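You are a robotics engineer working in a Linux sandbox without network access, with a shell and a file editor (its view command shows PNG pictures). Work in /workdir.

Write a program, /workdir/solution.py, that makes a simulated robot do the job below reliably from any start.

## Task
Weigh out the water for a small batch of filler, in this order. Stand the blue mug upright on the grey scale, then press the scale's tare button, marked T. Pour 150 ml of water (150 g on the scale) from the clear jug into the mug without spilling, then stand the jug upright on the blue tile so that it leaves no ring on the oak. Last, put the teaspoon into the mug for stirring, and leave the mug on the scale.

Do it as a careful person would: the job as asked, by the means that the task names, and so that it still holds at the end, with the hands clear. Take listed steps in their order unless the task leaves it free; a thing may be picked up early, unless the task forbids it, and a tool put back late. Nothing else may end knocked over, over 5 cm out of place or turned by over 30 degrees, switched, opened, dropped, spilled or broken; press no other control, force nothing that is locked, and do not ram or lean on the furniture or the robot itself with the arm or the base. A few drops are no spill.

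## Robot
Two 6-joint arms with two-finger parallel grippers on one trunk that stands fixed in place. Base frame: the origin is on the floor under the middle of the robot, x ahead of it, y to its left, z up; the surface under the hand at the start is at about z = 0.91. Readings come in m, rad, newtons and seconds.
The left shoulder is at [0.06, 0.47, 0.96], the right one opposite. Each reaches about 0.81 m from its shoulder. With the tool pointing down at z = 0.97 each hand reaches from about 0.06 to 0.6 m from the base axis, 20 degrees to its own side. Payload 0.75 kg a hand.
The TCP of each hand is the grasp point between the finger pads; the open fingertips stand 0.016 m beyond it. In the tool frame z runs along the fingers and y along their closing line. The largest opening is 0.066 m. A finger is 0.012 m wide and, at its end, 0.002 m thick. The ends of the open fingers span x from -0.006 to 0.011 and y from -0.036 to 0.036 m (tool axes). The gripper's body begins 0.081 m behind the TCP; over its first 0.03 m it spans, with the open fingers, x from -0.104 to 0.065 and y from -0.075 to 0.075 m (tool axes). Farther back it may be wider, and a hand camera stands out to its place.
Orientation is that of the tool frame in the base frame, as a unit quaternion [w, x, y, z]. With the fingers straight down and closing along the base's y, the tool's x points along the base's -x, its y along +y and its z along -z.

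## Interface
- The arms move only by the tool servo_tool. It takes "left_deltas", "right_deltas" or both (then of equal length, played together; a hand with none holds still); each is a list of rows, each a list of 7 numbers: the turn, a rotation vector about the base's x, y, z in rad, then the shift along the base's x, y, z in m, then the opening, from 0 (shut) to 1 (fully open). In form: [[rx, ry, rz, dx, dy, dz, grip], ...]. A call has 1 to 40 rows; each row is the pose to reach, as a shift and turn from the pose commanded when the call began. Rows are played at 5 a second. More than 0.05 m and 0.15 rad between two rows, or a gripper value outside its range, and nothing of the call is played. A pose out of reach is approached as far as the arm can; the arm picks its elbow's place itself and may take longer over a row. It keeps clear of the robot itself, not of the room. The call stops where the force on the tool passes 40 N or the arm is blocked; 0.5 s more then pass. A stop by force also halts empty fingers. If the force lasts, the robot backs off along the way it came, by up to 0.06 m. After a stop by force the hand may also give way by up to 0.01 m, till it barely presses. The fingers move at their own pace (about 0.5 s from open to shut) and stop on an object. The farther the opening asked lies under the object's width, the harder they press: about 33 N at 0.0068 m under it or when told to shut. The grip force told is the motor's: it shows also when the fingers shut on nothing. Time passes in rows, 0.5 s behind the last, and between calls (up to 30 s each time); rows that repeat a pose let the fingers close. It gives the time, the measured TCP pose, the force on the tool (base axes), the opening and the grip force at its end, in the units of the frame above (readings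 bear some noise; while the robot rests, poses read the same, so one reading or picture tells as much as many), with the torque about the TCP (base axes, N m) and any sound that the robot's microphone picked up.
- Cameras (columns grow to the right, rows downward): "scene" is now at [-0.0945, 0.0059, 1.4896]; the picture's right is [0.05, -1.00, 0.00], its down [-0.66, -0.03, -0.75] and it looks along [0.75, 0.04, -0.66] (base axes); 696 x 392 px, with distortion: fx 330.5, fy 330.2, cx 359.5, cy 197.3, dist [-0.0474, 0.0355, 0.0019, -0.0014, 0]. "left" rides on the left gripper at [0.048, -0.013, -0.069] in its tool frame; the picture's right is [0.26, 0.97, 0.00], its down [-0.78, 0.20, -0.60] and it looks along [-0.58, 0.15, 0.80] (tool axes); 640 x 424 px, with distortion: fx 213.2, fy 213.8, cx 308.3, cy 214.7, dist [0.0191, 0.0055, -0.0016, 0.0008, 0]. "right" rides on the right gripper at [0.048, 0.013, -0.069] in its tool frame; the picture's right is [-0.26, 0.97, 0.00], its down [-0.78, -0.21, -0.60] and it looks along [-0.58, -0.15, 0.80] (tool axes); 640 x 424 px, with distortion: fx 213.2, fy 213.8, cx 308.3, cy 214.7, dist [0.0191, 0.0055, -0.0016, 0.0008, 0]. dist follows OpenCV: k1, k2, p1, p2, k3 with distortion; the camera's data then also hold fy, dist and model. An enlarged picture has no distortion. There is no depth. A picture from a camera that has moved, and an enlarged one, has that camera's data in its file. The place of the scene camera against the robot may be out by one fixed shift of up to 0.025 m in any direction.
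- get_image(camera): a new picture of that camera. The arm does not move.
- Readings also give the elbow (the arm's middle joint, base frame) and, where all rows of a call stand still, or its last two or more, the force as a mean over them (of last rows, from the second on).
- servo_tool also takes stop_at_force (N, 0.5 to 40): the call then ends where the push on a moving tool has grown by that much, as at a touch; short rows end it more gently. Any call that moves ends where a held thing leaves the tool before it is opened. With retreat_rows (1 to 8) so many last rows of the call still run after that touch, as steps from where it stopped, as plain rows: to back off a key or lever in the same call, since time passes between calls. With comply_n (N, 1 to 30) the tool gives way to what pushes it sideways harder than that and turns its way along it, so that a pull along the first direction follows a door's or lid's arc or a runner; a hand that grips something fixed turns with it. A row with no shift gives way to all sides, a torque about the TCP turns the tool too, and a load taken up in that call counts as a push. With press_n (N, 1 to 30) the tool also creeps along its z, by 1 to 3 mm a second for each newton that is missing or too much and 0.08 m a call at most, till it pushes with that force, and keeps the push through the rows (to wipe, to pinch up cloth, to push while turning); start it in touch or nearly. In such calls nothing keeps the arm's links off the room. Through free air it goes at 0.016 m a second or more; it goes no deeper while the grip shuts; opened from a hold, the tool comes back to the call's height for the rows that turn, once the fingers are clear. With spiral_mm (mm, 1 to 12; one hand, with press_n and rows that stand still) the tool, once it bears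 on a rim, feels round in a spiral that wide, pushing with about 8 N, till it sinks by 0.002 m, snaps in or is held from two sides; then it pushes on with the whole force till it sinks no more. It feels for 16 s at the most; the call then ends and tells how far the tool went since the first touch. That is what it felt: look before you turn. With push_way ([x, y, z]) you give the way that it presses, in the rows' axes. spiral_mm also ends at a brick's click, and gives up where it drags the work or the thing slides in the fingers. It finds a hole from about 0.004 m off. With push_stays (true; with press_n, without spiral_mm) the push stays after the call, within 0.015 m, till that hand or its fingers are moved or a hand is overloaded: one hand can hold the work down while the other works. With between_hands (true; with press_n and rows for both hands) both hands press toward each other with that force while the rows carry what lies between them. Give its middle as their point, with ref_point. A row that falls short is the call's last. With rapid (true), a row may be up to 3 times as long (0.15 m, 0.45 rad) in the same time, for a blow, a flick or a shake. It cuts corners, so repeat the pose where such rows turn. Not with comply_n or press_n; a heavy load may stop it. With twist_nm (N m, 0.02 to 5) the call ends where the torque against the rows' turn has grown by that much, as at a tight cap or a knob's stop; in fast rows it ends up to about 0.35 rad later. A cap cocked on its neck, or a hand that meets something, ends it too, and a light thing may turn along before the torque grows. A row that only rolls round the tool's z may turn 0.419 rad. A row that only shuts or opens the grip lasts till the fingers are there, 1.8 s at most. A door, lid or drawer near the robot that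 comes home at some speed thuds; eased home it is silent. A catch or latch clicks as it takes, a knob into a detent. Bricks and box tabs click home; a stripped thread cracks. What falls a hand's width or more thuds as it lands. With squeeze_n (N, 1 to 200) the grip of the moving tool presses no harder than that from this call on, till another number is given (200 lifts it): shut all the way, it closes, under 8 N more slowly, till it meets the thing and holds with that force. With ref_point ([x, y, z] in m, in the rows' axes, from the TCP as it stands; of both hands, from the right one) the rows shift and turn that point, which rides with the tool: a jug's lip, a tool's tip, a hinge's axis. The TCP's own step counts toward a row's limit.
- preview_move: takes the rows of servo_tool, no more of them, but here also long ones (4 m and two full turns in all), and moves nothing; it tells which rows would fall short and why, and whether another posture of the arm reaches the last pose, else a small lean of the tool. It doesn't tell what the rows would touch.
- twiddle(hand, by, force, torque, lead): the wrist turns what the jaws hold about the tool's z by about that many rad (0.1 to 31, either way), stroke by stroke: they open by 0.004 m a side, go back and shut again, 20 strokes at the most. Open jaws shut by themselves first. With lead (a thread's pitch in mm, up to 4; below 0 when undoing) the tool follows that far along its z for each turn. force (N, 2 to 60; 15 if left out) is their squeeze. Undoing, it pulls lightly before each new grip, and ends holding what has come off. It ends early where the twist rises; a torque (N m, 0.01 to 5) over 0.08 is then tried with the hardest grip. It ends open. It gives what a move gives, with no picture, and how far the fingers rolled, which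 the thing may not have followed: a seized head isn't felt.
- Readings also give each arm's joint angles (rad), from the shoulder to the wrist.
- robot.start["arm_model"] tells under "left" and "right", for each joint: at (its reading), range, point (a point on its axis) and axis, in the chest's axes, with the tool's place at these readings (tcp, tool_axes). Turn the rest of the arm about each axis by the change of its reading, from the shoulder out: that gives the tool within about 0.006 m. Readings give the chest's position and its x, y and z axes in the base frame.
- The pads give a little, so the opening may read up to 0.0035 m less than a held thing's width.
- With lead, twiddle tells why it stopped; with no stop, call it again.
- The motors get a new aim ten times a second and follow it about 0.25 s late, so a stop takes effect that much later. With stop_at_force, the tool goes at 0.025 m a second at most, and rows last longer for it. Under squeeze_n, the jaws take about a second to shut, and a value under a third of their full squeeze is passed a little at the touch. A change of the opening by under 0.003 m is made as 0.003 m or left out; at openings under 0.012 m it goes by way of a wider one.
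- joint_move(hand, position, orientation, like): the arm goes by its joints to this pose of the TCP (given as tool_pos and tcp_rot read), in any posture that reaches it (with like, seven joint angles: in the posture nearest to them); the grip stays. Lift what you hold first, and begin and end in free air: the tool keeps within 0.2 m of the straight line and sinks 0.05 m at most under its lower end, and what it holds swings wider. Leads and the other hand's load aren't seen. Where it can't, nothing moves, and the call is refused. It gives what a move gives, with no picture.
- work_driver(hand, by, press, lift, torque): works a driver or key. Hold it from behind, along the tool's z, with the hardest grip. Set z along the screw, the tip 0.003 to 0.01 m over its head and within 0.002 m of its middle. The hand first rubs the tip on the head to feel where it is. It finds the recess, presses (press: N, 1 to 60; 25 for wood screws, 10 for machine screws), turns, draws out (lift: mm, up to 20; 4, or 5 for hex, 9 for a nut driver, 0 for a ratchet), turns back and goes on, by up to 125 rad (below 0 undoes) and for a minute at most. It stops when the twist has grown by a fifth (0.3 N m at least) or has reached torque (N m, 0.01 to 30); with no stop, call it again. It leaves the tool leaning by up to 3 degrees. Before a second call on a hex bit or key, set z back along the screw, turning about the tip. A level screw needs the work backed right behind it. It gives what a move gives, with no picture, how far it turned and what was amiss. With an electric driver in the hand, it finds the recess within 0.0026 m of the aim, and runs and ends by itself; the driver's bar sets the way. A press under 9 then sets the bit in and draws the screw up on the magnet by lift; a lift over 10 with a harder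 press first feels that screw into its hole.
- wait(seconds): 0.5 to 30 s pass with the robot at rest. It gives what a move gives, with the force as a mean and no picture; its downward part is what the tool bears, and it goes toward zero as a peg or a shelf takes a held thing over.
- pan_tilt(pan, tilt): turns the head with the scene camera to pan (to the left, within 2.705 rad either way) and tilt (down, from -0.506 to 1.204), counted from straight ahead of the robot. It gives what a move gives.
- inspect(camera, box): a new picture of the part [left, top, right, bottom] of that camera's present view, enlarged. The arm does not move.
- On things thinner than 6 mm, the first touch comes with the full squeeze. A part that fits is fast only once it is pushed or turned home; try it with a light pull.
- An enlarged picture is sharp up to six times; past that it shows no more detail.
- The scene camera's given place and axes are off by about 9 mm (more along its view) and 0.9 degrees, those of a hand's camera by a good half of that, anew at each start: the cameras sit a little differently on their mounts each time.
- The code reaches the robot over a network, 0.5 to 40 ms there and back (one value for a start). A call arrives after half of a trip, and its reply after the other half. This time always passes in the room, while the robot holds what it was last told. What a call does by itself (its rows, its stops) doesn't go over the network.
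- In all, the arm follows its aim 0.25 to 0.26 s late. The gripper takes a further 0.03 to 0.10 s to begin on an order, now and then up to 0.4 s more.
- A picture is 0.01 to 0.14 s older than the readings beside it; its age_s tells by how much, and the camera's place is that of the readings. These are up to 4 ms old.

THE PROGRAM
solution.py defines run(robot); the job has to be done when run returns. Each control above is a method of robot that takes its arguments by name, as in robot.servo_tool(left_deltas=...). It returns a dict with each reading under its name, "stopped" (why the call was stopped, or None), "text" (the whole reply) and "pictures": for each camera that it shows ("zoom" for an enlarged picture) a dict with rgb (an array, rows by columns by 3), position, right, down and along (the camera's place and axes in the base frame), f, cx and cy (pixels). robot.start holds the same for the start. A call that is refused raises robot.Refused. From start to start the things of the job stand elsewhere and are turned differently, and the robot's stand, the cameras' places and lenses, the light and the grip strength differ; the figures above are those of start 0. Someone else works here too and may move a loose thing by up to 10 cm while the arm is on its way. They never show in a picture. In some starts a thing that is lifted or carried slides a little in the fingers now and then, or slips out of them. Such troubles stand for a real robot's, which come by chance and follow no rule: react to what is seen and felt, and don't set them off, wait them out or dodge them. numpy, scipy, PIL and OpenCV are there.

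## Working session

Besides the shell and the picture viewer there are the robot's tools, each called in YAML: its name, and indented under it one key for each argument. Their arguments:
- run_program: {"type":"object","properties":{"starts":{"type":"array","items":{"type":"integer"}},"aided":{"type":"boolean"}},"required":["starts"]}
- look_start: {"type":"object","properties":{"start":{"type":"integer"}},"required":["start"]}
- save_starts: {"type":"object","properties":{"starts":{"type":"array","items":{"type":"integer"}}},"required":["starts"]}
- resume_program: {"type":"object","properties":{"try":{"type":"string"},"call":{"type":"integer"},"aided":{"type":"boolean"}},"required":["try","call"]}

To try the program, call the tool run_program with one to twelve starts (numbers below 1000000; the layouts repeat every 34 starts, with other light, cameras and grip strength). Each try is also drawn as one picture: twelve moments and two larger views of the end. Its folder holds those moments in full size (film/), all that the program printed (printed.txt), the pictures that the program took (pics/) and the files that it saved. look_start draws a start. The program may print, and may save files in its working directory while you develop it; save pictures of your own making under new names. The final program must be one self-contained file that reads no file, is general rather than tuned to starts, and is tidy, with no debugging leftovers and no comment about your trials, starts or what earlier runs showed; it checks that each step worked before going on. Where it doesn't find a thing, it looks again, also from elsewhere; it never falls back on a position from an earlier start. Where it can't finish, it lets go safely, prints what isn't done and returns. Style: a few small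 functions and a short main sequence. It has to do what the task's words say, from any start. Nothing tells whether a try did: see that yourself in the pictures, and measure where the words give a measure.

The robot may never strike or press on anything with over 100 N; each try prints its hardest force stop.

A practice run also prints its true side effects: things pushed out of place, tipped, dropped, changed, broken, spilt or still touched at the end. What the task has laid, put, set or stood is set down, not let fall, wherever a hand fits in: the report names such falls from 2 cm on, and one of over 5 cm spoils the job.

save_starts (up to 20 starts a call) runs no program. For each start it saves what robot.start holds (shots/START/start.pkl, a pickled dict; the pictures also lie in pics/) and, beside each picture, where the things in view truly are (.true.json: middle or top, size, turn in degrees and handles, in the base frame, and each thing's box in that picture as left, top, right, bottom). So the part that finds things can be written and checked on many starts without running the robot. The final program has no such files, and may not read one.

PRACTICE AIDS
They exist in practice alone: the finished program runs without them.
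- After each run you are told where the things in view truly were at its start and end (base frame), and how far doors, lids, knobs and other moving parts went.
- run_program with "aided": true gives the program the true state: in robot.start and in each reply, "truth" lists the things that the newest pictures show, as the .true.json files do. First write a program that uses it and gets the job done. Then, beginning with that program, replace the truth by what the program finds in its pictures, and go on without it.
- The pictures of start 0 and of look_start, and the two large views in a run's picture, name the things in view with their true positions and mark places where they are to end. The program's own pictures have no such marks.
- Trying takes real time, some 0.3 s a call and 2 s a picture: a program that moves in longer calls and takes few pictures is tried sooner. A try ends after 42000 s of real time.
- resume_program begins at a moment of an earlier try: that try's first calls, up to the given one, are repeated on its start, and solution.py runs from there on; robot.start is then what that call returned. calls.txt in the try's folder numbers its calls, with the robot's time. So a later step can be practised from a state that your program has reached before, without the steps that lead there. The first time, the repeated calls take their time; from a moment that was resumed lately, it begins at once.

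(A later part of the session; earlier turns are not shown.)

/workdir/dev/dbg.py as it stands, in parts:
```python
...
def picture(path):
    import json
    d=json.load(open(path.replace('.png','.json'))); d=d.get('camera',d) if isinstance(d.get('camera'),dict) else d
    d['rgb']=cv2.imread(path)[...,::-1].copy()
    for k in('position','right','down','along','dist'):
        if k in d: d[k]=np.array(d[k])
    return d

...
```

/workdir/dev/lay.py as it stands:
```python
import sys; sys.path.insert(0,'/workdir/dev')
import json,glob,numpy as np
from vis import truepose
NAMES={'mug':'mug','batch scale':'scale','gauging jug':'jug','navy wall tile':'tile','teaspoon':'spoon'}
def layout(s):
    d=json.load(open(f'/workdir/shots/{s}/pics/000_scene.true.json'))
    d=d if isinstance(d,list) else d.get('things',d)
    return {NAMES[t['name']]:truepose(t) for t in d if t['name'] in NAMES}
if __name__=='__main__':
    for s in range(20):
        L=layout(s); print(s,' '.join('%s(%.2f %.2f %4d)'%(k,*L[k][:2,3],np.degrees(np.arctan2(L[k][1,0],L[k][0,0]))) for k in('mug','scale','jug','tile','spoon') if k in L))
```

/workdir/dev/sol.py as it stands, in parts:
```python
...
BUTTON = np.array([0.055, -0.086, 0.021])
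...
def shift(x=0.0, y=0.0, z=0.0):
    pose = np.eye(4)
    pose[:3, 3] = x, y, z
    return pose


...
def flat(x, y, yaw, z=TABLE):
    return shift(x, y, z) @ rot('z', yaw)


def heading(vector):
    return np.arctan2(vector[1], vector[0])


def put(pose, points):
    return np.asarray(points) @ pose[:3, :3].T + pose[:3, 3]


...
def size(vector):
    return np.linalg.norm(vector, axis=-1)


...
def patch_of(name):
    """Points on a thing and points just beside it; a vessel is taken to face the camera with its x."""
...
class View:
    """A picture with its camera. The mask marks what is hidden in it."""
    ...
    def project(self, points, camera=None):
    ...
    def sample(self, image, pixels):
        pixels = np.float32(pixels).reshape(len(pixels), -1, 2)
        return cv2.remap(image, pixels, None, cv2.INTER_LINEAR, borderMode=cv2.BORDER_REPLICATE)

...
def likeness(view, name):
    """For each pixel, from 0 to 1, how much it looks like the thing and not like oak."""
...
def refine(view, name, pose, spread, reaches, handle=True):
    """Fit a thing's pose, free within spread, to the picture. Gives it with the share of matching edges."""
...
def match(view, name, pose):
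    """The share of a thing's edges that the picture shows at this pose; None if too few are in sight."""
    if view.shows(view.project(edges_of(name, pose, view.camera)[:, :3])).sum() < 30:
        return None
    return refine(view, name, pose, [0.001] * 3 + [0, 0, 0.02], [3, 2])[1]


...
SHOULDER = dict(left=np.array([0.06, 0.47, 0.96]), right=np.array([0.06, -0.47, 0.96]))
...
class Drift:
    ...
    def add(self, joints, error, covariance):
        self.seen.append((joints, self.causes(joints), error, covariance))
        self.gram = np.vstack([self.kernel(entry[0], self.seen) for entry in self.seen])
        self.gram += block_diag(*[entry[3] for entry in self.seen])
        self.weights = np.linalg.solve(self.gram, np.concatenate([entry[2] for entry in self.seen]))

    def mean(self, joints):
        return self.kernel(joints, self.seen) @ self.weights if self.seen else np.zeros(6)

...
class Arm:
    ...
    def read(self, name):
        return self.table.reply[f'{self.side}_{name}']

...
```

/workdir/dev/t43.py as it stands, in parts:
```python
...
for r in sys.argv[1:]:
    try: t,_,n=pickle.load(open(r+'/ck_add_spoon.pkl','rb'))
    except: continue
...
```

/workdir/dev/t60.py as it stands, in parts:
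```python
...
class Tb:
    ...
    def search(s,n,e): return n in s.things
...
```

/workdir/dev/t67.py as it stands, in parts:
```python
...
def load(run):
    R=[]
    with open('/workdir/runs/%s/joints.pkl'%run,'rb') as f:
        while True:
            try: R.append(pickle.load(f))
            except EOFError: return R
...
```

```bash
cd /workdir && for s in 114 117; do echo == $s; cat runs/054_start$s/printed.txt; sed -n '/STEP put the teaspoon/,$p' runs/054_start$s/log.txt | grep -E "spoon|read_display|recover|weigh" | cut -c1-140 | head -40; done; echo; for s in 17 19 108 109 110 111 112 113 115 116; do echo == $s;  sed -n '/STEP put the teaspoon/,$p' runs/054_start$s/log.txt | sed -n '/>> release/,$p' | grep -E "spoon|read_display" | cut -c1-140 | head -8; done
```

```text
== 114
Trying to pour the water: the jug has slid in the left hand.
Trying to put the teaspoon into the mug: the spoon is no longer where it was.
Trying to put the teaspoon into the mug: the spoon is not in the mug.
Trying to put the teaspoon into the mug: there is no way to take the spoon.
Trying to put the teaspoon into the mug: there is no way to take the spoon.
Trying to put the teaspoon into the mug: the spoon is no longer where it was.
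Trying to put the teaspoon into the mug: the spoon is no longer where it was.
Trying to put the teaspoon into the mug: the spoon is no longer where it was.
Trying to put the teaspoon into the mug: the spoon is no longer where it was.
Not done: put the teaspoon into the mug
   == STEP put the teaspoon into the mug wall 3462 cpu 60
   CHECKPOINT add_spoon 388
   -- match spoon 0.78
   -- locate spoon (403 -67 910 y118 t0) 0.75
   -- update spoon True (403 -67 910 y118 t0)
   >> take spoon
   -- match spoon 0.75
   -- match spoon 0.7
   -- match spoon 0.06
   -- match spoon 0.0
   >> recover
   -- match spoon 0.05
   -- locate spoon (339 -76 910 y126 t0) 0.38
   -- locate spoon (332 -73 910 y122 t0) 0.73
   -- update spoon True (332 -73 910 y122 t0)
   -- match spoon 0.78
   -- locate spoon (332 -73 910 y122 t0) 0.80
   -- update spoon True (332 -73 910 y122 t0)
   >> take spoon
   -- match spoon 0.77
   -- match spoon 0.72
   -- match spoon 0.79
   -- match spoon 0.68
   -- match spoon 0.64
   -- match spoon 0.62
   >> weigh
   -- read_display 0.94 172
   -- locate spoon (772 351 910 y-154 t0) 0.33
   -- locate spoon (833 378 910 y21 t0) 0.50
   -- search spoon (833 378 910 y21 t0)
   >> recover
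   -- match spoon 0.44
   -- locate spoon (848 383 910 y18 t0) 0.36
   -- update spoon True (831 377 910 y20 t0)
   -- match spoon 0.41
   -- locate spoon (847 383 910 y18 t0) 0.36
   -- update spoon True (829 377 910 y21 t0)
   >> bring_round spoon
   >> recover
   -- match spoon 0.42
== 117
Trying to put the teaspoon into the mug: the spoon is not in the mug.
Trying to put the teaspoon into the mug: there is no way to take the spoon.
Trying to put the teaspoon into the mug: there is no way to take the spoon.
Trying to put the teaspoon into the mug: there is no way to take the spoon.
Trying to put the teaspoon into the mug: there is no way to take the spoon.
Trying to put the teaspoon into the mug: there is no way to take the spoon.
Trying to put the teaspoon into the mug: there is no way to take the spoon.
Trying to put the teaspoon into the mug: there is no way to take the spoon.
Not done: put the teaspoon into the mug
   == STEP put the teaspoon into the mug wall 3458 cpu 52
   CHECKPOINT add_spoon 350
   -- match spoon 0.52
   -- locate spoon (308 -170 910 y87 t0) 0.62
   -- update spoon True (305 -170 910 y84 t0)
   >> take spoon
   -- match spoon 0.53
   -- match spoon 0.52
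   -- locate spoon (308 -170 910 y87 t0) 0.55
   -- match spoon 0.53
   -- match spoon 0.59
   -- locate spoon (308 -169 910 y87 t0) 0.67
   -- match spoon 0.58
   -- match spoon 0.72
   >> weigh
   -- read_display 0.93 176
   -- locate spoon (238 421 910 y-116 t0) 0.19
   -- locate spoon (152 -435 910 y-92 t0) 0.42
   -- locate spoon (361 -112 910 y-94 t0) 0.50
   -- search spoon (361 -112 910 y-94 t0)
   >> recover
   -- match spoon 0.48
   -- locate spoon (360 -118 910 y-93 t0) 0.50
   -- update spoon True (362 -112 910 y-93 t0)
   -- match spoon 0.48
   -- locate spoon (362 -126 910 y-94 t0) 0.53
   -- update spoon True (363 -113 910 y-91 t0)
   >> bring_round spoon
   >> recover
   -- match spoon 0.43
   -- locate spoon (361 -121 910 y-94 t0) 0.57
   -- locate spoon (360 -99 910 y-94 t0) 0.61
   -- update spoon True (360 -99 910 y-94 t0)
   -- match spoon 0.52
   -- locate spoon (361 -105 910 y-93 t0) 0.58
   -- update spoon True (361 -99 910 y-91 t0)
   >> bring_round spoon
   >> recover
   -- match spoon 0.61
   -- locate spoon (360 -100 910 y-93 t0) 0.54

== 17
   -- read_display 0.94 175
   -- locate spoon (320 463 910 y-167 t0) 0.12
   -- locate spoon (323 462 910 y-4 t0) 0.25
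   -- locate spoon (784 272 910 y-157 t0) 0.38
   -- search spoon False
== 19
   -- read_display 0.92 176
   -- locate spoon (671 66 910 y-173 t0) 0.34
   -- locate spoon (573 -287 910 y-88 t0) 0.03
   -- locate spoon (752 76 910 y7 t0) 0.22
   -- search spoon False
== 108
   -- read_display 0.94 178
   -- locate spoon (233 -592 910 y100 t0) 0.16
   -- locate spoon (213 -392 910 y-97 t0) 0.25
   -- locate spoon (517 37 928 y7 t0) 0.11
   -- search spoon False
== 109
   -- read_display 0.91 177
   -- locate spoon (655 -116 910 y-24 t0) 0.22
   -- locate spoon (598 -100 928 y164 t0) 0.23
   -- locate spoon (587 85 928 y-11 t0) 0.09
   -- search spoon False
== 110
   -- read_display 0.94 175
   -- locate spoon (300 6 910 y94 t0) 0.31
   -- locate spoon (235 -71 910 y-93 t0) 0.38
   -- locate spoon (305 -476 910 y-101 t0) 0.17
   -- search spoon False
== 111
   -- read_display 0.91 173
   -- locate spoon (603 -39 910 y-155 t0) 0.25
   -- locate spoon (822 464 910 y26 t0) 0.44
   -- locate spoon (220 390 910 y94 t0) 0.30
   -- search spoon False
== 112
   -- read_display 0.96 172
   -- locate spoon (228 375 910 y87 t0) 0.12
   -- locate spoon (613 -81 910 y1 t0) 0.42
   -- locate spoon (625 455 910 y-148 t0) 0.34
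   -- search spoon False
== 113
   -- read_display 0.18 1
   -- read_display 0.95 173
   -- locate spoon (260 -430 910 y-101 t0) 0.14
   -- locate spoon (258 -369 910 y-100 t0) 0.09
   -- locate spoon (258 -67 910 y102 t0) 0.11
   -- search spoon False
== 115
   -- read_display 0.95 175
   -- locate spoon (787 268 910 y16 t0) 0.42
   -- locate spoon (352 362 910 y-10 t0) 0.11
   -- locate spoon (435 366 910 y-8 t0) 0.25
   -- search spoon False
== 116
   -- read_display 0.95 174
   -- locate spoon (658 -118 910 y103 t0) 0.31
   -- locate spoon (629 370 910 y-149 t0) 0.47
   -- locate spoon (700 420 910 y35 t0) 0.36
   -- search spoon False
```

```bash
cd /workdir && cat > dev/t77.py <<'E'
import sys,glob,re,pickle; sys.path.insert(0,'dev')
from dbg import *
rows=[]
for run in sorted(glob.glob('runs/05[34]_start*')):
    log=open(run+'/log.txt').read().split('\n')
    table=pickle.load(open(run+'/ck_add_spoon.pkl','rb'))[0]
    pics=sorted(glob.glob(run+'/pics/*_zoom.png'),key=lambda p:int(p.split('/')[-1].split('_')[0]))
    ins=[i for i,l in enumerate(log) if re.match(r'\d+ inspect',l)]
    if len(ins)!=len(pics): print(run,len(ins),len(pics)); continue
    seen=set()
    for k,i in enumerate(ins):
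        for l in log[i+1:i+4]:
            if not l.startswith('   '): break
            m=re.search(r'locate spoon \((\S+) (\S+) (\S+) y(\S+) t\d+\) (\S+)',l)
            if m and 'scene' in log[i]:
                x,y,z,yaw,share=map(float,m.groups())
                if share<0.36 or (round(x/20),round(y/20)) in seen: continue
                seen.add((round(x/20),round(y/20)))
                v=View(picture(pics[k]),950); v.camera=table.correction@v.camera
                pose=flat(x/1000,y/1000,np.radians(yaw),z/1000)
                pose,sh=refine(v,'spoon',pose,[0.003,0.003,0,0,0,0.03],[4,3,2])
                inside,beside=(v.sample(v.colour,v.project(put(pose@shift(0.048),p)))[:,0] for p in patch_of('spoon'))
                med=np.median(beside,0)
                a=np.abs(inside-med); b=np.abs(beside-med)
                im=likeness(v,'spoon'); li,lb=(v.sample(im,v.project(put(pose@shift(0.048),p))).mean() for p in patch_of('spoon'))
                print(run[5:],pics[k][-12:-9],'%4d %4d'%(x,y),'share %.2f'%share,'light %.2f %.2f'%(np.mean(a[:,0]),np.mean(b[:,0])),'all %.2f %.2f'%(np.mean(size(a)),np.mean(size(b))),'like %.2f %.2f'%(li,lb),flush=True)
E
python dev/t77.py | sort -k6 -n | cut -c1-110
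```

```text
053_start10 437  238  429 share 0.36 light 0.28 0.30 all 0.35 0.38 like 0.53 0.16
053_start106 410  222  418 share 0.36 light 0.22 0.31 all 0.31 0.40 like 0.49 0.15
054_start116 361  700  420 share 0.36 light 0.17 0.10 all 0.39 0.16 like 0.29 0.29
053_start10 366  631 -112 share 0.37 light 0.32 0.34 all 0.69 0.67 like 0.60 0.45
053_start37 458  768  357 share 0.38 light 0.31 0.13 all 0.61 0.25 like 0.70 0.48
054_start110 441  235  -71 share 0.38 light 0.36 0.17 all 0.39 0.22 like 0.59 0.11
054_start114 438  339  -76 share 0.38 light 0.17 0.17 all 0.30 0.20 like 0.70 0.39
054_start17 496  784  272 share 0.38 light 0.39 0.25 all 0.53 0.39 like 0.60 0.47
053_start10 368  608  432 share 0.39 light 0.37 0.24 all 0.61 0.32 like 0.44 0.25
053_start10 412  659 -113 share 0.41 light 0.37 0.41 all 0.64 0.76 like 0.72 0.43
053_start103 366  823  247 share 0.41 light 0.20 0.08 all 0.51 0.18 like 0.84 0.42
053_start43 476  583   30 share 0.41 light 0.09 0.31 all 0.55 0.52 like 0.45 0.62
053_start52 322  902  463 share 0.41 light 0.38 0.05 all 0.65 0.14 like 0.94 0.48
054_start110 022  234  -19 share 0.41 light 0.33 0.19 all 0.36 0.23 like 0.55 0.10
053_start43 474  826  472 share 0.42 light 0.20 0.04 all 0.75 0.15 like 0.80 0.31
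054_start112 331  613  -81 share 0.42 light 0.29 0.41 all 0.73 0.89 like 0.92 0.61
054_start115 387  787  268 share 0.42 light 0.30 0.06 all 0.71 0.21 like 0.83 0.40
054_start117 417  152 -435 share 0.42 light 0.36 0.30 all 0.39 0.37 like 0.45 0.19
053_start37 457  864   27 share 0.43 light 0.99 0.16 all 1.09 0.22 like 0.93 0.54
054_start111 360  822  464 share 0.44 light 0.14 0.09 all 0.47 0.19 like 0.85 0.51
053_start69 461  610 -134 share 0.45 light 0.78 0.37 all 1.09 0.59 like 0.78 0.53
054_start116 360  629  370 share 0.47 light 0.56 0.26 all 1.09 0.47 like 0.64 0.48
053_start37 408  365 -120 share 0.50 light 0.24 0.11 all 0.32 0.13 like 0.79 0.26
054_start114 485  833  378 share 0.50 light 0.40 0.10 all 0.59 0.17 like 0.90 0.45
054_start117 418  361 -112 share 0.50 light 0.28 0.18 all 0.32 0.33 like 0.17 0.50
053_start43 484  818  469 share 0.53 light 0.22 0.06 all 0.77 0.18 like 0.68 0.33
053_start103 019  811 -432 share 0.55 light 0.56 0.52 all 1.06 1.10 like 0.81 0.44
053_start17 433  838  -31 share 0.57 light 0.98 0.21 all 1.09 0.31 like 0.94 0.47
053_start69 021  821 -430 share 0.57 light 0.40 0.42 all 0.88 1.09 like 0.81 0.47
054_start19 018  313 -376 share 0.58 light 0.16 0.07 all 0.53 0.08 like 0.88 0.20
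054_start117 437  360  -99 share 0.61 light 0.29 0.19 all 0.31 0.35 like 0.18 0.51
053_start71 018  346  -88 share 0.62 light 0.26 0.07 all 0.67 0.08 like 0.91 0.16
053_start71 412  826  -23 share 0.63 light 0.91 0.20 all 1.12 0.30 like 0.96 0.42
053_start19 636  726 -161 share 0.64 light 1.06 0.31 all 1.32 0.44 like 0.90 0.41
053_start37 018  344  -87 share 0.64 light 0.27 0.07 all 0.65 0.08 like 0.95 0.18
054_start117 018  304 -170 share 0.64 light 0.31 0.12 all 0.46 0.13 like 0.93 0.23
053_start19 018  314 -374 share 0.66 light 0.19 0.07 all 0.50 0.08 like 0.89 0.19
054_start108 020  301  105 share 0.66 light 0.29 0.12 all 0.47 0.13 like 0.99 0.11
053_start106 029  461   70 share 0.67 light 0.15 0.16 all 0.37 0.17 like 0.94 0.29
053_start52 320  862   37 share 0.67 light 0.81 0.21 all 1.00 0.28 like 0.98 0.44
053_start69 020  438 -237 share 0.67 light 0.14 0.14 all 0.38 0.15 like 0.78 0.39
054_start109 018  335   40 share 0.67 light 0.18 0.06 all 0.38 0.08 like 0.92 0.20
053_start37 409  377 -135 share 0.69 light 0.26 0.08 all 0.47 0.11 like 0.95 0.18
053_start43 018  324   62 share 0.72 light 0.15 0.07 all 0.34 0.09 like 0.78 0.19
054_start111 018  303   58 share 0.72 light 0.20 0.07 all 0.38 0.08 like 0.83 0.17
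054_start116 018  376  -64 share 0.72 light 0.25 0.12 all 0.57 0.14 like 0.92 0.34
053_start13 377  771  -90 share 0.74 light 0.89 0.26 all 1.25 0.41 like 0.97 0.49
053_start103 018  428 -241 share 0.75 light 0.10 0.15 all 0.35 0.16 like 0.75 0.37
053_start34 330  723   11 share 0.75 light 1.13 0.34 all 1.26 0.53 like 0.99 0.50
054_start113 019  344    8 share 0.75 light 0.14 0.05 all 0.33 0.07 like 0.80 0.16
054_start114 018  403  -67 share 0.75 light 0.15 0.11 all 0.47 0.14 like 0.90 0.25
053_start69 459  855  -83 share 0.77 light 0.96 0.23 all 1.31 0.39 like 0.91 0.52
054_start115 019  387 -171 share 0.77 light 0.13 0.12 all 0.39 0.13 like 0.86 0.26
053_start52 018  422  107 share 0.78 light 0.23 0.06 all 0.42 0.07 like 0.89 0.17
054_start110 020  388  -28 share 0.78 light 0.15 0.10 all 0.35 0.11 like 0.81 0.15
054_start17 018  456 -257 share 0.78 light 0.19 0.12 all 0.41 0.13 like 0.92 0.27
053_start103 365  826  -58 share 0.79 light 0.89 0.23 all 1.08 0.32 like 0.97 0.44
053_start34 019  335    4 share 0.80 light 0.16 0.07 all 0.36 0.08 like 0.88 0.18
053_start13 021  387 -173 share 0.83 light 0.17 0.07 all 0.49 0.09 like 0.91 0.20
053_start17 018  456 -257 share 0.83 light 0.20 0.12 all 0.42 0.13 like 0.93 0.28
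053_start10 019  332   32 share 0.84 light 0.23 0.09 all 0.40 0.10 like 0.90 0.25
054_start112 019  308   30 share 0.86 light 0.20 0.09 all 0.42 0.10 like 0.88 0.25
```

```bash
cd /workdir && for s in 108 109 111 19 112 113 115 116 17; do echo == $s; cat runs/054_start$s/printed.txt; grep -E "update (mug|scale)" runs/054_start$s/log.txt | awk '{print $3,$4,$5,$6,$7,$8}' | uniq | tr '\n' ';' | cut -c1-600; echo; done; grep -n -B4 -A3 STOP runs/054_start111/log.txt | cut -c1-200
```

```text
== 108
Trying to pour the water: the mug is no longer where it was.
Done, with 154 g of water in the mug.
scale True (456 102 910 y-90;mug True (327 -170 910 y173;mug True (326 -171 910 y-105;mug True (477 105 928 y-106;scale True (455 102 910 y-90;mug True (477 105 928 y-106;scale True (455 102 910 y-90;mug True (477 105 928 y-106;

== 109
Done, with 153 g of water in the mug.
scale True (536 -1 910 y-88;mug True (473 -267 910 y-43;mug True (542 -46 928 y-57;scale True (536 -1 910 y-88;mug True (542 -46 928 y-57;

== 111
Done, with 149 g of water in the mug.
scale True (542 89 910 y-158;mug True (535 -100 910 y-1;mug True (505 -168 910 y-84;mug True (525 30 928 y-116;scale True (542 89 910 y-158;mug True (525 30 928 y-116;

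== 19
Trying to pour the water: the handle of the jug points elsewhere.
Trying to pour the water: the handle of the jug points elsewhere.
Done, with 152 g of water in the mug.
scale True (520 -194 910 y-104;mug True (436 -458 910 y116;mug True (508 -148 928 y121;scale True (520 -193 910 y-104;mug True (508 -148 928 y121;scale True (520 -193 910 y-104;mug True (508 -148 928 y121;scale True (520 -193 910 y-104;mug True (508 -148 928 y121;

== 112
Trying to stand the mug on the scale: the mug is no longer where it was.
Done, with 148 g of water in the mug.
scale True (541 -40 910 y-77;mug True (538 -232 910 y-174;scale True (541 -40 910 y-77;mug True (476 -206 910 y-176;scale True (541 -40 910 y-77;mug True (476 -206 910 y-176;mug True (559 -36 928 y-154;scale True (541 -40 910 y-77;mug True (559 -36 928 y-154;

== 113
Done, with 149 g of water in the mug.
scale True (567 54 910 y106;mug True (494 -138 910 y-171;mug True (565 51 928 y-149;scale True (567 54 910 y106;mug True (565 51 928 y-149;

== 115
Trying to stand the mug on the scale: the mug is no longer where it was.
Done, with 151 g of water in the mug.
scale True (543 -95 910 y5;mug True (597 -350 910 y25;mug True (597 -349 910 y25;scale True (543 -95 910 y5;mug False (597 -349 910 y25;scale True (543 -95 910 y5;mug True (561 -438 910 y19;mug True (535 -87 928 y21;scale True (543 -95 910 y5;mug True (535 -87 928 y21;mug True (535 -87 928 y20;

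== 116
Trying to stand the mug on the scale: the mug is no longer where it was.
Done, with 151 g of water in the mug.
scale True (520 -27 910 y8;mug True (375 -214 910 y-115;scale True (520 -27 910 y8;mug True (466 -246 910 y-116;scale True (520 -27 910 y8;mug True (466 -246 910 y-116;mug True (519 -15 928 y-156;scale True (520 -27 910 y8;mug True (520 -15 928 y-156;mug True (519 -15 928 y-156;mug True (520 -15 928 y-156;mug True (519 -15 928 y-156;

== 17
Trying to stand the mug on the scale: the mug is no longer where it was.
Done, with 151 g of water in the mug.
scale True (628 -100 910 y-90;mug True (674 -359 910 y55;scale True (628 -100 910 y-90;mug False (674 -359 910 y55;scale True (628 -100 910 y-90;mug True (692 -272 910 y56;mug True (586 -335 910 y125;mug True (603 -61 928 y-165;scale True (627 -100 910 y-90;mug True (602 -62 928 y-166;mug True (602 -63 928 y-166;mug True (603 -63 928 y-166;

113-   -- track 16 (505 -169 935 y-76 t6) ERR [-5.6 -2.9  0.5] yaw -78 tilt 4
114-59 servo_tool t78.6 r n3 p[ 529.9 -133.  1022.3] F[-23.1 -21.5 -11.7] w5.5 H[  7 -49  42] t2 f932
115-60 servo_tool t79.4 r n1 p[ 530.8 -133.7 1019.7] F[-22.5 -21.5 -12.4] w5.5 H[  7 -49  42] t2 f930
116-61 servo_tool t80.1 r n1 p[ 531.7 -133.  1006.7] F[17.2 16.9  0. ] w5.5 H[  7 -49  42] t1 f918
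117:62 servo_tool t81.3 r n1 p[ 531.9 -134.2 1008.7] F[10.9  9.6  5.4] w5.5 H[  7 -49  41] t1 f920 STOP stopped in row 1 (right hand): the force on the tool passed its limit at 40 N (the readings are 
118-63 servo_tool t82.0 r n1 p[ 533.6 -134.1 1017.2] F[-10.2  -9.2 -11. ] w5.5 H[  7 -50  41] t2 f926
119-64 servo_tool t82.7 r n1 p[ 532.2 -135.7 1014.9] F[5.7 4.2 0.5] w5.5 H[  7 -50  42] t1 f926
120-65 servo_tool t83.4 r n1 p[ 531.7 -135.  1015.9] F[-22.  -19.7 -13. ] w5.5 H[  7 -50  42] t1 f927
121-66 servo_tool t84.1 r n1 p[ 531.7 -134.7 1015.9] F[-4.7 -4.1 -0.9] w5.5 H[  7 -50  42] t1 f927
122-67 servo_tool t84.8 r n1 p[ 532.7 -133.3 1008.9] F[8.2 6.2 4. ] w5.5 H[  7 -49  42] t2 f920
123:68 servo_tool t86.1 r n1 p[ 533.  -132.3  998.3] F[20.  17.8 10.7] w5.3 H[  7 -50  41] t1 f910 STOP stopped in row 1 (right hand): the force on the tool passed its limit at 40 N (the readings are 
124-69 servo_tool t86.8 r n1 p[ 532.  -132.9  998.2] F[-13.4 -11.1 -12.1] w5.3 H[  6 -50  42] t1 f910
125-70 servo_tool t87.5 r n1 p[ 531.7 -133.   998.4] F[27.9 25.6  5.8] w5.3 H[  6 -50  42] t1 f910
126-71 servo_tool t88.2 r n1 p[ 531.3 -133.5  998.7] F[25.8 23.9  8.2] w5.3 H[  6 -50  41] t1 f910
```

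```bash
cd /workdir && sed -n '/STEP pour/,$p' runs/054_start108/log.txt | grep -n -B14 -A3 ">> recover" | cut -c1-150 | head -40; echo; sed -n '/STEP pour/,$p' runs/054_start19/log.txt | grep -E "jug|recover|>>" | grep -v register | cut -c1-150 | head -50
```

```text
62-168 servo_tool t209.1 l n3 p[ 303.1  229.3 1033.4] F[  3.3 -13.1  -3. ] w9.2 H[14 50 35] t14 f925
63-169 servo_tool t210.3 l n3 p[ 294.3  214.4 1032.7] F[  3.7 -13.4  -2.5] w9.2 H[15 49 34] t13 f925
64-170 servo_tool t211.4 l n3 p[ 299.   177.8 1033.8] F[-1.7 10.2 -2.7] w8.8 H[14 50 34] t11 f929
65-171 servo_tool t212.5 l n3 p[ 302.5  142.2 1049.6] F[-4.7 10.9 -5.9] w8.8 H[15 50 34] t9 f947
66-172 servo_tool t213.6 l n3 p[ 306.2  106.4 1047.8] F[-5.8 11.8 -3.6] w8.8 H[15 50 34] t8 f949
67-173 servo_tool t214.7 l n3 p[ 310.6   71.  1046.1] F[-4.8 11.2 -4.4] w8.8 H[15 49 34] t6 f952
68-174 servo_tool t215.8 l n3 p[ 316.1   36.8 1044. ] F[-5.4 11.1 -3.1] w8.8 H[15 50 34] t4 f954
69-175 servo_tool t216.6 l n1 p[ 318.1   24.6 1054.8] F[-6.6 13.1 -4.7] w8.8 H[14 50 33] t4 f966
70-176 servo_tool t217.3 l n1 p[ 316.7   25.3 1047.2] F[1.6 0.2 1.6] w8.8 H[16 49 34] t5 f960
71-177 inspect scene
72-178 get_image left
73-   -- register  n34 [ -1.7   1.7   1.3 -10.4 -11.4 -14.5]
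74-   -- match mug None
75-   -- match mug 0.2
76:   >> recover
77-   >> put_back
78-179 get_image left
79-   -- register  n34 [ -1.5   1.5   1.6 -12.6 -12.  -12.7]

   -- match jug 0.52
   -- locate jug (342 45 910 y38 t0) 0.50
   -- update jug True (342 45 910 y38 t0)
   >> bring_round jug
   >> take jug
   -- match jug 0.52
   -- match jug 0.5
   -- locate jug (342 45 910 y38 t0) 0.48
   -- spin jug (342 45 910 y38 t0) (342 45 910 y-11 t0)
   >> recover
   -- match jug 0.47
   -- locate jug (342 45 910 y38 t0) 0.51
   -- update jug True (342 45 910 y-10 t0)
   -- match jug 0.44
   -- locate jug (342 45 910 y38 t0) 0.55
   -- locate jug (342 45 910 y38 t0) 0.49
   -- update jug True (342 45 910 y38 t0)
   >> bring_round jug
   >> take jug
   -- match jug 0.5
   -- match jug 0.46
   -- locate jug (342 45 910 y38 t0) 0.53
   -- spin jug (342 45 910 y38 t0) (342 45 910 y-11 t0)
   >> recover
   -- match jug 0.5
   -- locate jug (342 45 910 y38 t0) 0.48
   -- update jug True (342 45 910 y-11 t0)
   -- match jug 0.53
   -- locate jug (342 45 910 y38 t0) 0.52
   -- update jug True (342 45 910 y-11 t0)
   >> bring_round jug
   >> take jug
   -- match jug 0.46
   -- match jug 0.7
   -- locate jug (342 45 910 y38 t0) 0.51
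   -- spin jug (342 45 910 y-11 t0) (342 45 910 y-11 t0)
   -- match jug 0.4
   -- match jug 0.57
   -- locate jug (339 45 910 y39 t0) 0.53
   -- match jug 0.43
   -- match jug 0.58
   -- locate jug (338 43 910 y7 t0) 0.44
   >> set_down
   >> release
   -- match jug 0.62
   -- locate jug (370 61 910 y83 t0) 0.64
   -- update jug True (366 61 910 y79 t0)
   >> take jug
   -- match jug 0.66
   -- match jug 0.46
```

```bash
cd /workdir && for f in runs/0[3-5]*/printed.txt; do grep -H -E "no longer|missed" $f; done | sed 's/runs\///; s/\/printed.txt//' | awk -F: '{print $2 ":" $3, $1}' | sort | awk '{k=$0; sub(/ [0-9]+_start[0-9]+$/,"",k); r=$NF; if(!(k r in seen)){seen[k r]=1; a[k]=a[k] " " r; n[k]++}} END{for(k in a) print n[k], k, a[k]}' | sort -rn | cut -c1-700; ls runs | wc -l
```

```text
20 Trying to stand the mug on the scale: the mug is no longer where it was.  035_start38 035_start47 036_start72 037_start70 037_start73 037_start76 037_start77 037_start78 039_start103 039_start83 039_start84 041_start137 041_start35 048_start87 053_start71 054_start110 054_start112 054_start115 054_start116 054_start17
7 Trying to put the teaspoon into the mug: the spoon is no longer where it was.  034_start37 034_start42 037_start71 039_start106 048_start10 053_start37 054_start114
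2 Trying to pour the water: the mug is no longer where it was.  047_start14 054_start108
1 Trying to put the teaspoon into the mug: the left hand has missed the spoon.  034_start37
185
```

```bash
cd /workdir && cat dev/t60.py | head -80
```

```text
"""kinematic dry run of all steps with the real planners; optional mover"""
import sys; sys.path.insert(0,'/workdir/dev')
import sol, time, os; os.nice(5)
from sol import *
from lay import layout
class Tb:
    def update(s,n): return True
    def search(s,n,e): return n in s.things
    def blind(s,c): return 0
class Dummy(Arm):
    def __init__(s,side,table):
        s.side,s.table=side,table; s.drift,s.offset=Drift(side),np.zeros(6); s.load=None; s.hold=np.eye(4); s.mount=shift(.048,0,-.069)
        s.goal=solve(side,tool([0.3,0.52*np.sign(SHOULDER[side][1]),1.175],0,1.25)); s.opening=WIDEST; s.climb=1
    def reading(s): return links(s.side,s.goal)[2]
    def width(s): return max(s.opening,0.006)
    def play(s,goals,*a,**k):
        if s.load in RADIUS and len(goals)>5 and s.table.note:
            f=[1000*(put(links(s.side,g)[2]@s.hold,SKIN[s.load])[:,2].min()-TABLE) for g in goals]
            s.table.out.append('n%d %.0f/%.0f'%(len(f),np.mean(f),max(f))); s.table.falls+=f
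            s.table.paths.append((s.load,[links(s.side,g)[2]@s.hold for g in goals],dict(s.table.things)))
        s.goal=goals[-1]
    def travel(s,t,*a):
        s.table.note=True
        try: Arm.travel(s,t,*a)
        finally: s.table.note=False
    def settle(s,*a): pass
    def descend(s,pose,push=0): s.goal=s.joints_for(pose)
    def look(s): pass
    def track(s): return 0
sol.confirm=lambda *a:[]; sol.spin=lambda v,n,p,*a:p; sol.TARGET=0; sol.read_scale=lambda *a:0; sol.weigh=lambda t:0; sol.bears_spoon=lambda t:True
sol.refine=lambda v,n,p,*a:(p,1)
_take=sol.take
def take(a,n,g):
    a.table.out.append('%s %s p%.2f%s'%(a.side[0],n,np.arcsin(-g.pose[2,2]),' loop%+.2f'%heading(g.pose[:,2]) if not g.climb else '')); _take(a,n,g)
sol.take=take
_best=sol.best
def best(o,what):
    o=list(o); m=top(o)[0]; M.append('%s:%.0f'%(what.split()[0][:2]+what.split()[-1][:2],1000*m)) if m<0.007 else 0
    return _best(o,what)
sol.best=best; M=[]
def overlap(T,name):
    pts=put(T[name],SKIN[name]); return clearance(np.c_[pts,np.zeros(len(pts))],without(T,name))<0.004
LAY=[layout(k) for k in range(20)]
def points(n,P): return put(P,SKIN[n] if n in SKIN else SCALE_TOP if n=='scale' else TILE_TOP)
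def mixed(s,rng):
    while True:
        c=LAY[s]['scale'][:2,3]+rng.normal(size=2)*0.015; T={'scale':flat(*c,rng.uniform(0,TURN) if rng.random()<.5 else rng.normal(-1.57,.2))}
        for n in('mug','jug','tile','spoon'):
            L=LAY[rng.integers(20)]; T[n]=flat(*(c+L[n][:2,3]-L['scale'][:2,3]+rng.normal(size=2)*0.01),rng.uniform(0,TURN))
        ok=all(clearance(np.c_[p,np.zeros(len(p))],without(T,n))>0.02 and p[:,0].min()>0.21 for n in T for p in [points(n,T[n])*[1,1,0]+[0,0,TABLE]])
        if ok and size((T['tile'][:3,3]-SHOULDER['left'])[:2])<0.78 and size((T['mug'][:3,3]-SHOULDER['right'])[:2])<0.72: return T
def one(job):
    s,seed=job; rng=np.random.default_rng(seed*100+s)
    t=Tb(); t.things=T=mixed(s,rng) if seed and sys.argv[2]=='mix' else layout(s); T['cup']=flat(T['scale'][0,3]+0.19,T['scale'][1,3]-0.09,0)
    if clearance(np.r_[T['cup'][:3,3]+[0,0,.01],.045][None],without(T,'cup'))<0: del T['cup']
    t.arms=[Dummy('left',t),Dummy('right',t)]; t.out=[]; t.falls=[]; t.paths=[]; t.note=False; t.wet=False; t.grams=0; t.zoom=lambda *a:None
    t.wide=Tb(); t.wide.camera=shift(-.09,0,1.49); t0=time.time(); moved=''
    if seed and sys.argv[2]=='mix': moved=' '.join('%s(%.2f %.2f %.0f)'%(n[:2],*P[:2,3],np.degrees(heading(P[:,0]))) for n,P in T.items() if n!='cup')
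    elif seed:
        name=sys.argv[2].split(',')[seed%len(sys.argv[2].split(','))]; old=T[name]
        for _ in range(100):
            a=rng.uniform(0,TURN); d=rng.uniform(0.04,0.1); T[name]=shift(d*np.cos(a),d*np.sin(a))@old@rot('z',rng.uniform(-.25,.25))
            if not overlap(T,name) and T[name][0,3]>0.25: break
        moved='%s(%.3f %.3f %.0f)'%(name,*T[name][:2,3],np.degrees(heading(T[name][:,0])))
    res='ok'; M.clear()
    for step in (stand_mug,tare,pour,stand_jug,add_spoon):
        try: step(t)
        except Trouble as e: res='FAIL %s: %s'%(step.__name__,e); break
    if not seed or res!='ok' or len(sys.argv)>3 and M: print('%2d/%d'%(s,seed),moved,res,', '.join(t.out) if not seed else '',M,'%.0fs'%(time.time()-t0),flush=True)
    return res=='ok',t.falls,t.paths
if __name__=='__main__':
    from multiprocessing import Pool
    import pickle
    seeds=eval(sys.argv[1]); R=Pool(2).map(one,[(s,k) for k in seeds for s in range(20)],1)
    f=np.concatenate([r[1] for r in R]); print(sum(r[0] for r in R),'of',len(R),'falls mean %.0f >50: %.2f >70: %.2f n %.0f'%(f.mean(),(f>50).mean(),(f>70).mean(),len(f)/len(R)))
    pickle.dump(R,open('/tmp/paths.pkl','wb'))
```

```bash
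cd /workdir && cat > dev/t78.py <<'E'
import sys; sys.path.insert(0,'dev')
from sol import *
from lay import layout
for k in range(20):
    T=layout(k); b=put(T['scale'],BUTTON)
    d=lambda p:'L%.2f R%.2f'%tuple(size((p-SHOULDER[s])[:2]) for s in('left','right'))
    y=lambda n:np.degrees(heading(T[n][:,0]))
    print('%2d'%k,'sc(%.2f %.2f %4.0f)'%(*T['scale'][:2,3],y('scale')),'btn(%.2f %.2f)'%tuple(b[:2]),d(b),'| mug(%.2f %.2f %4.0f)'%(*T['mug'][:2,3],y('mug')),d(T['mug'][:3,3]),'| jug(%.2f %.2f %4.0f)'%(*T['jug'][:2,3],y('jug')),'| tile(%.2f %.2f)'%tuple(T['tile'][:2,3]),d(T['tile'][:3,3]),'| sp(%.2f %.2f %4.0f)'%(*T['spoon'][:2,3],y('spoon')))
E
python dev/t78.py
```

```text
 0 sc(0.54 -0.04  100) btn(0.62 0.02) L0.71 R0.74 | mug(0.47 -0.31  163) L0.88 R0.44 | jug(0.41 0.19 -172) | tile(0.63 0.23) L0.62 R0.90 | sp(0.32 -0.02  156)
 1 sc(0.65 -0.11  -82) btn(0.57 -0.17) L0.82 R0.59 | mug(0.73 -0.33  -58) L1.05 R0.69 | jug(0.49 0.12  154) | tile(0.74 0.16) L0.75 R0.92 | sp(0.44 -0.23 -125)
 2 sc(0.54 0.10 -172) btn(0.47 0.17) L0.51 R0.77 | mug(0.40 -0.12    1) L0.68 R0.49 | jug(0.42 0.36  120) | tile(0.63 0.31) L0.59 R0.97 | sp(0.28 0.07  -68)
 3 sc(0.58 0.01  -90) btn(0.49 -0.05) L0.68 R0.60 | mug(0.50 -0.20 -142) L0.80 R0.52 | jug(0.44 0.21 -123) | tile(0.68 0.25) L0.66 R0.95 | sp(0.34 -0.09  -54)
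 4 sc(0.65 -0.01   -6) btn(0.69 -0.10) L0.85 R0.73 | mug(0.60 -0.26   90) L0.91 R0.59 | jug(0.53 0.30  152) | tile(0.72 0.35) L0.67 R1.05 | sp(0.45 0.07  -69)
 5 sc(0.58 0.01  -90) btn(0.49 -0.04) L0.67 R0.61 | mug(0.41 -0.19 -171) L0.74 R0.45 | jug(0.55 0.20 -129) | tile(0.66 0.34) L0.62 R1.00 | sp(0.36 -0.05   51)
 6 sc(0.46 0.10  -90) btn(0.37 0.04) L0.53 R0.60 | mug(0.33 -0.17  173) L0.70 R0.40 | jug(0.28 0.34  -46) | tile(0.54 0.27) L0.52 R0.88 | sp(0.30 0.10   76)
 7 sc(0.54 -0.00  -89) btn(0.45 -0.06) L0.66 R0.57 | mug(0.47 -0.26  -44) L0.84 R0.46 | jug(0.39 0.18  155) | tile(0.60 0.27) L0.58 R0.92 | sp(0.34 0.04   97)
 8 sc(0.63 0.01  -90) btn(0.54 -0.05) L0.71 R0.64 | mug(0.49 -0.19   86) L0.79 R0.52 | jug(0.45 0.17   52) | tile(0.67 0.28) L0.64 R0.97 | sp(0.39 -0.03   78)
 9 sc(0.56 0.09 -158) btn(0.47 0.15) L0.52 R0.74 | mug(0.55 -0.10    1) L0.75 R0.61 | jug(0.38 0.36   88) | tile(0.68 0.33) L0.64 R1.01 | sp(0.32 0.06  145)
10 sc(0.54 -0.03  -77) btn(0.47 -0.10) L0.70 R0.55 | mug(0.54 -0.22 -173) L0.84 R0.54 | jug(0.41 0.32  105) | tile(0.58 0.35) L0.53 R0.97 | sp(0.31 0.04  175)
11 sc(0.57 0.04  106) btn(0.64 0.11) L0.68 R0.82 | mug(0.49 -0.15 -171) L0.76 R0.54 | jug(0.37 0.24   55) | tile(0.69 0.28) L0.66 R0.98 | sp(0.34 -0.00  123)
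12 sc(0.58 -0.03  163) btn(0.56 0.07) L0.64 R0.73 | mug(0.56 -0.24 -139) L0.86 R0.55 | jug(0.42 0.33  134) | tile(0.76 0.26) L0.73 R1.01 | sp(0.41 -0.07  118)
13 sc(0.54 -0.10    6) btn(0.61 -0.18) L0.85 R0.62 | mug(0.60 -0.35   26) L0.98 R0.55 | jug(0.49 0.18  -31) | tile(0.68 0.16) L0.69 R0.88 | sp(0.39 -0.17  112)
14 sc(0.53 -0.04    8) btn(0.59 -0.12) L0.79 R0.64 | mug(0.38 -0.22 -115) L0.77 R0.41 | jug(0.33 0.15  150) | tile(0.61 0.27) L0.59 R0.92 | sp(0.38 -0.08  -96)
15 sc(0.44 -0.09    6) btn(0.50 -0.17) L0.78 R0.53 | mug(0.46 -0.36   90) L0.92 R0.42 | jug(0.34 0.15  -51) | tile(0.64 0.17) L0.65 R0.87 | sp(0.29 -0.16   87)
16 sc(0.54 -0.02  -88) btn(0.45 -0.08) L0.67 R0.55 | mug(0.52 -0.29  -45) L0.89 R0.49 | jug(0.43 0.18 -168) | tile(0.61 0.21) L0.61 R0.87 | sp(0.36 -0.22   73)
17 sc(0.61 -0.10  -90) btn(0.53 -0.16) L0.78 R0.56 | mug(0.66 -0.36   56) L1.02 R0.61 | jug(0.45 0.09 -165) | tile(0.76 0.18) L0.75 R0.95 | sp(0.45 -0.26 -100)
18 sc(0.64 0.05  -20) btn(0.66 -0.05) L0.79 R0.74 | mug(0.61 -0.31  135) L0.95 R0.57 | jug(0.44 0.28   83) | tile(0.75 0.33) L0.71 R1.05 | sp(0.42 0.10   56)
19 sc(0.54 -0.17 -104) btn(0.44 -0.20) L0.77 R0.47 | mug(0.46 -0.43  116) L0.99 R0.40 | jug(0.35 0.07   -9) | tile(0.64 0.01) L0.74 R0.76 | sp(0.33 -0.35  100)
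```

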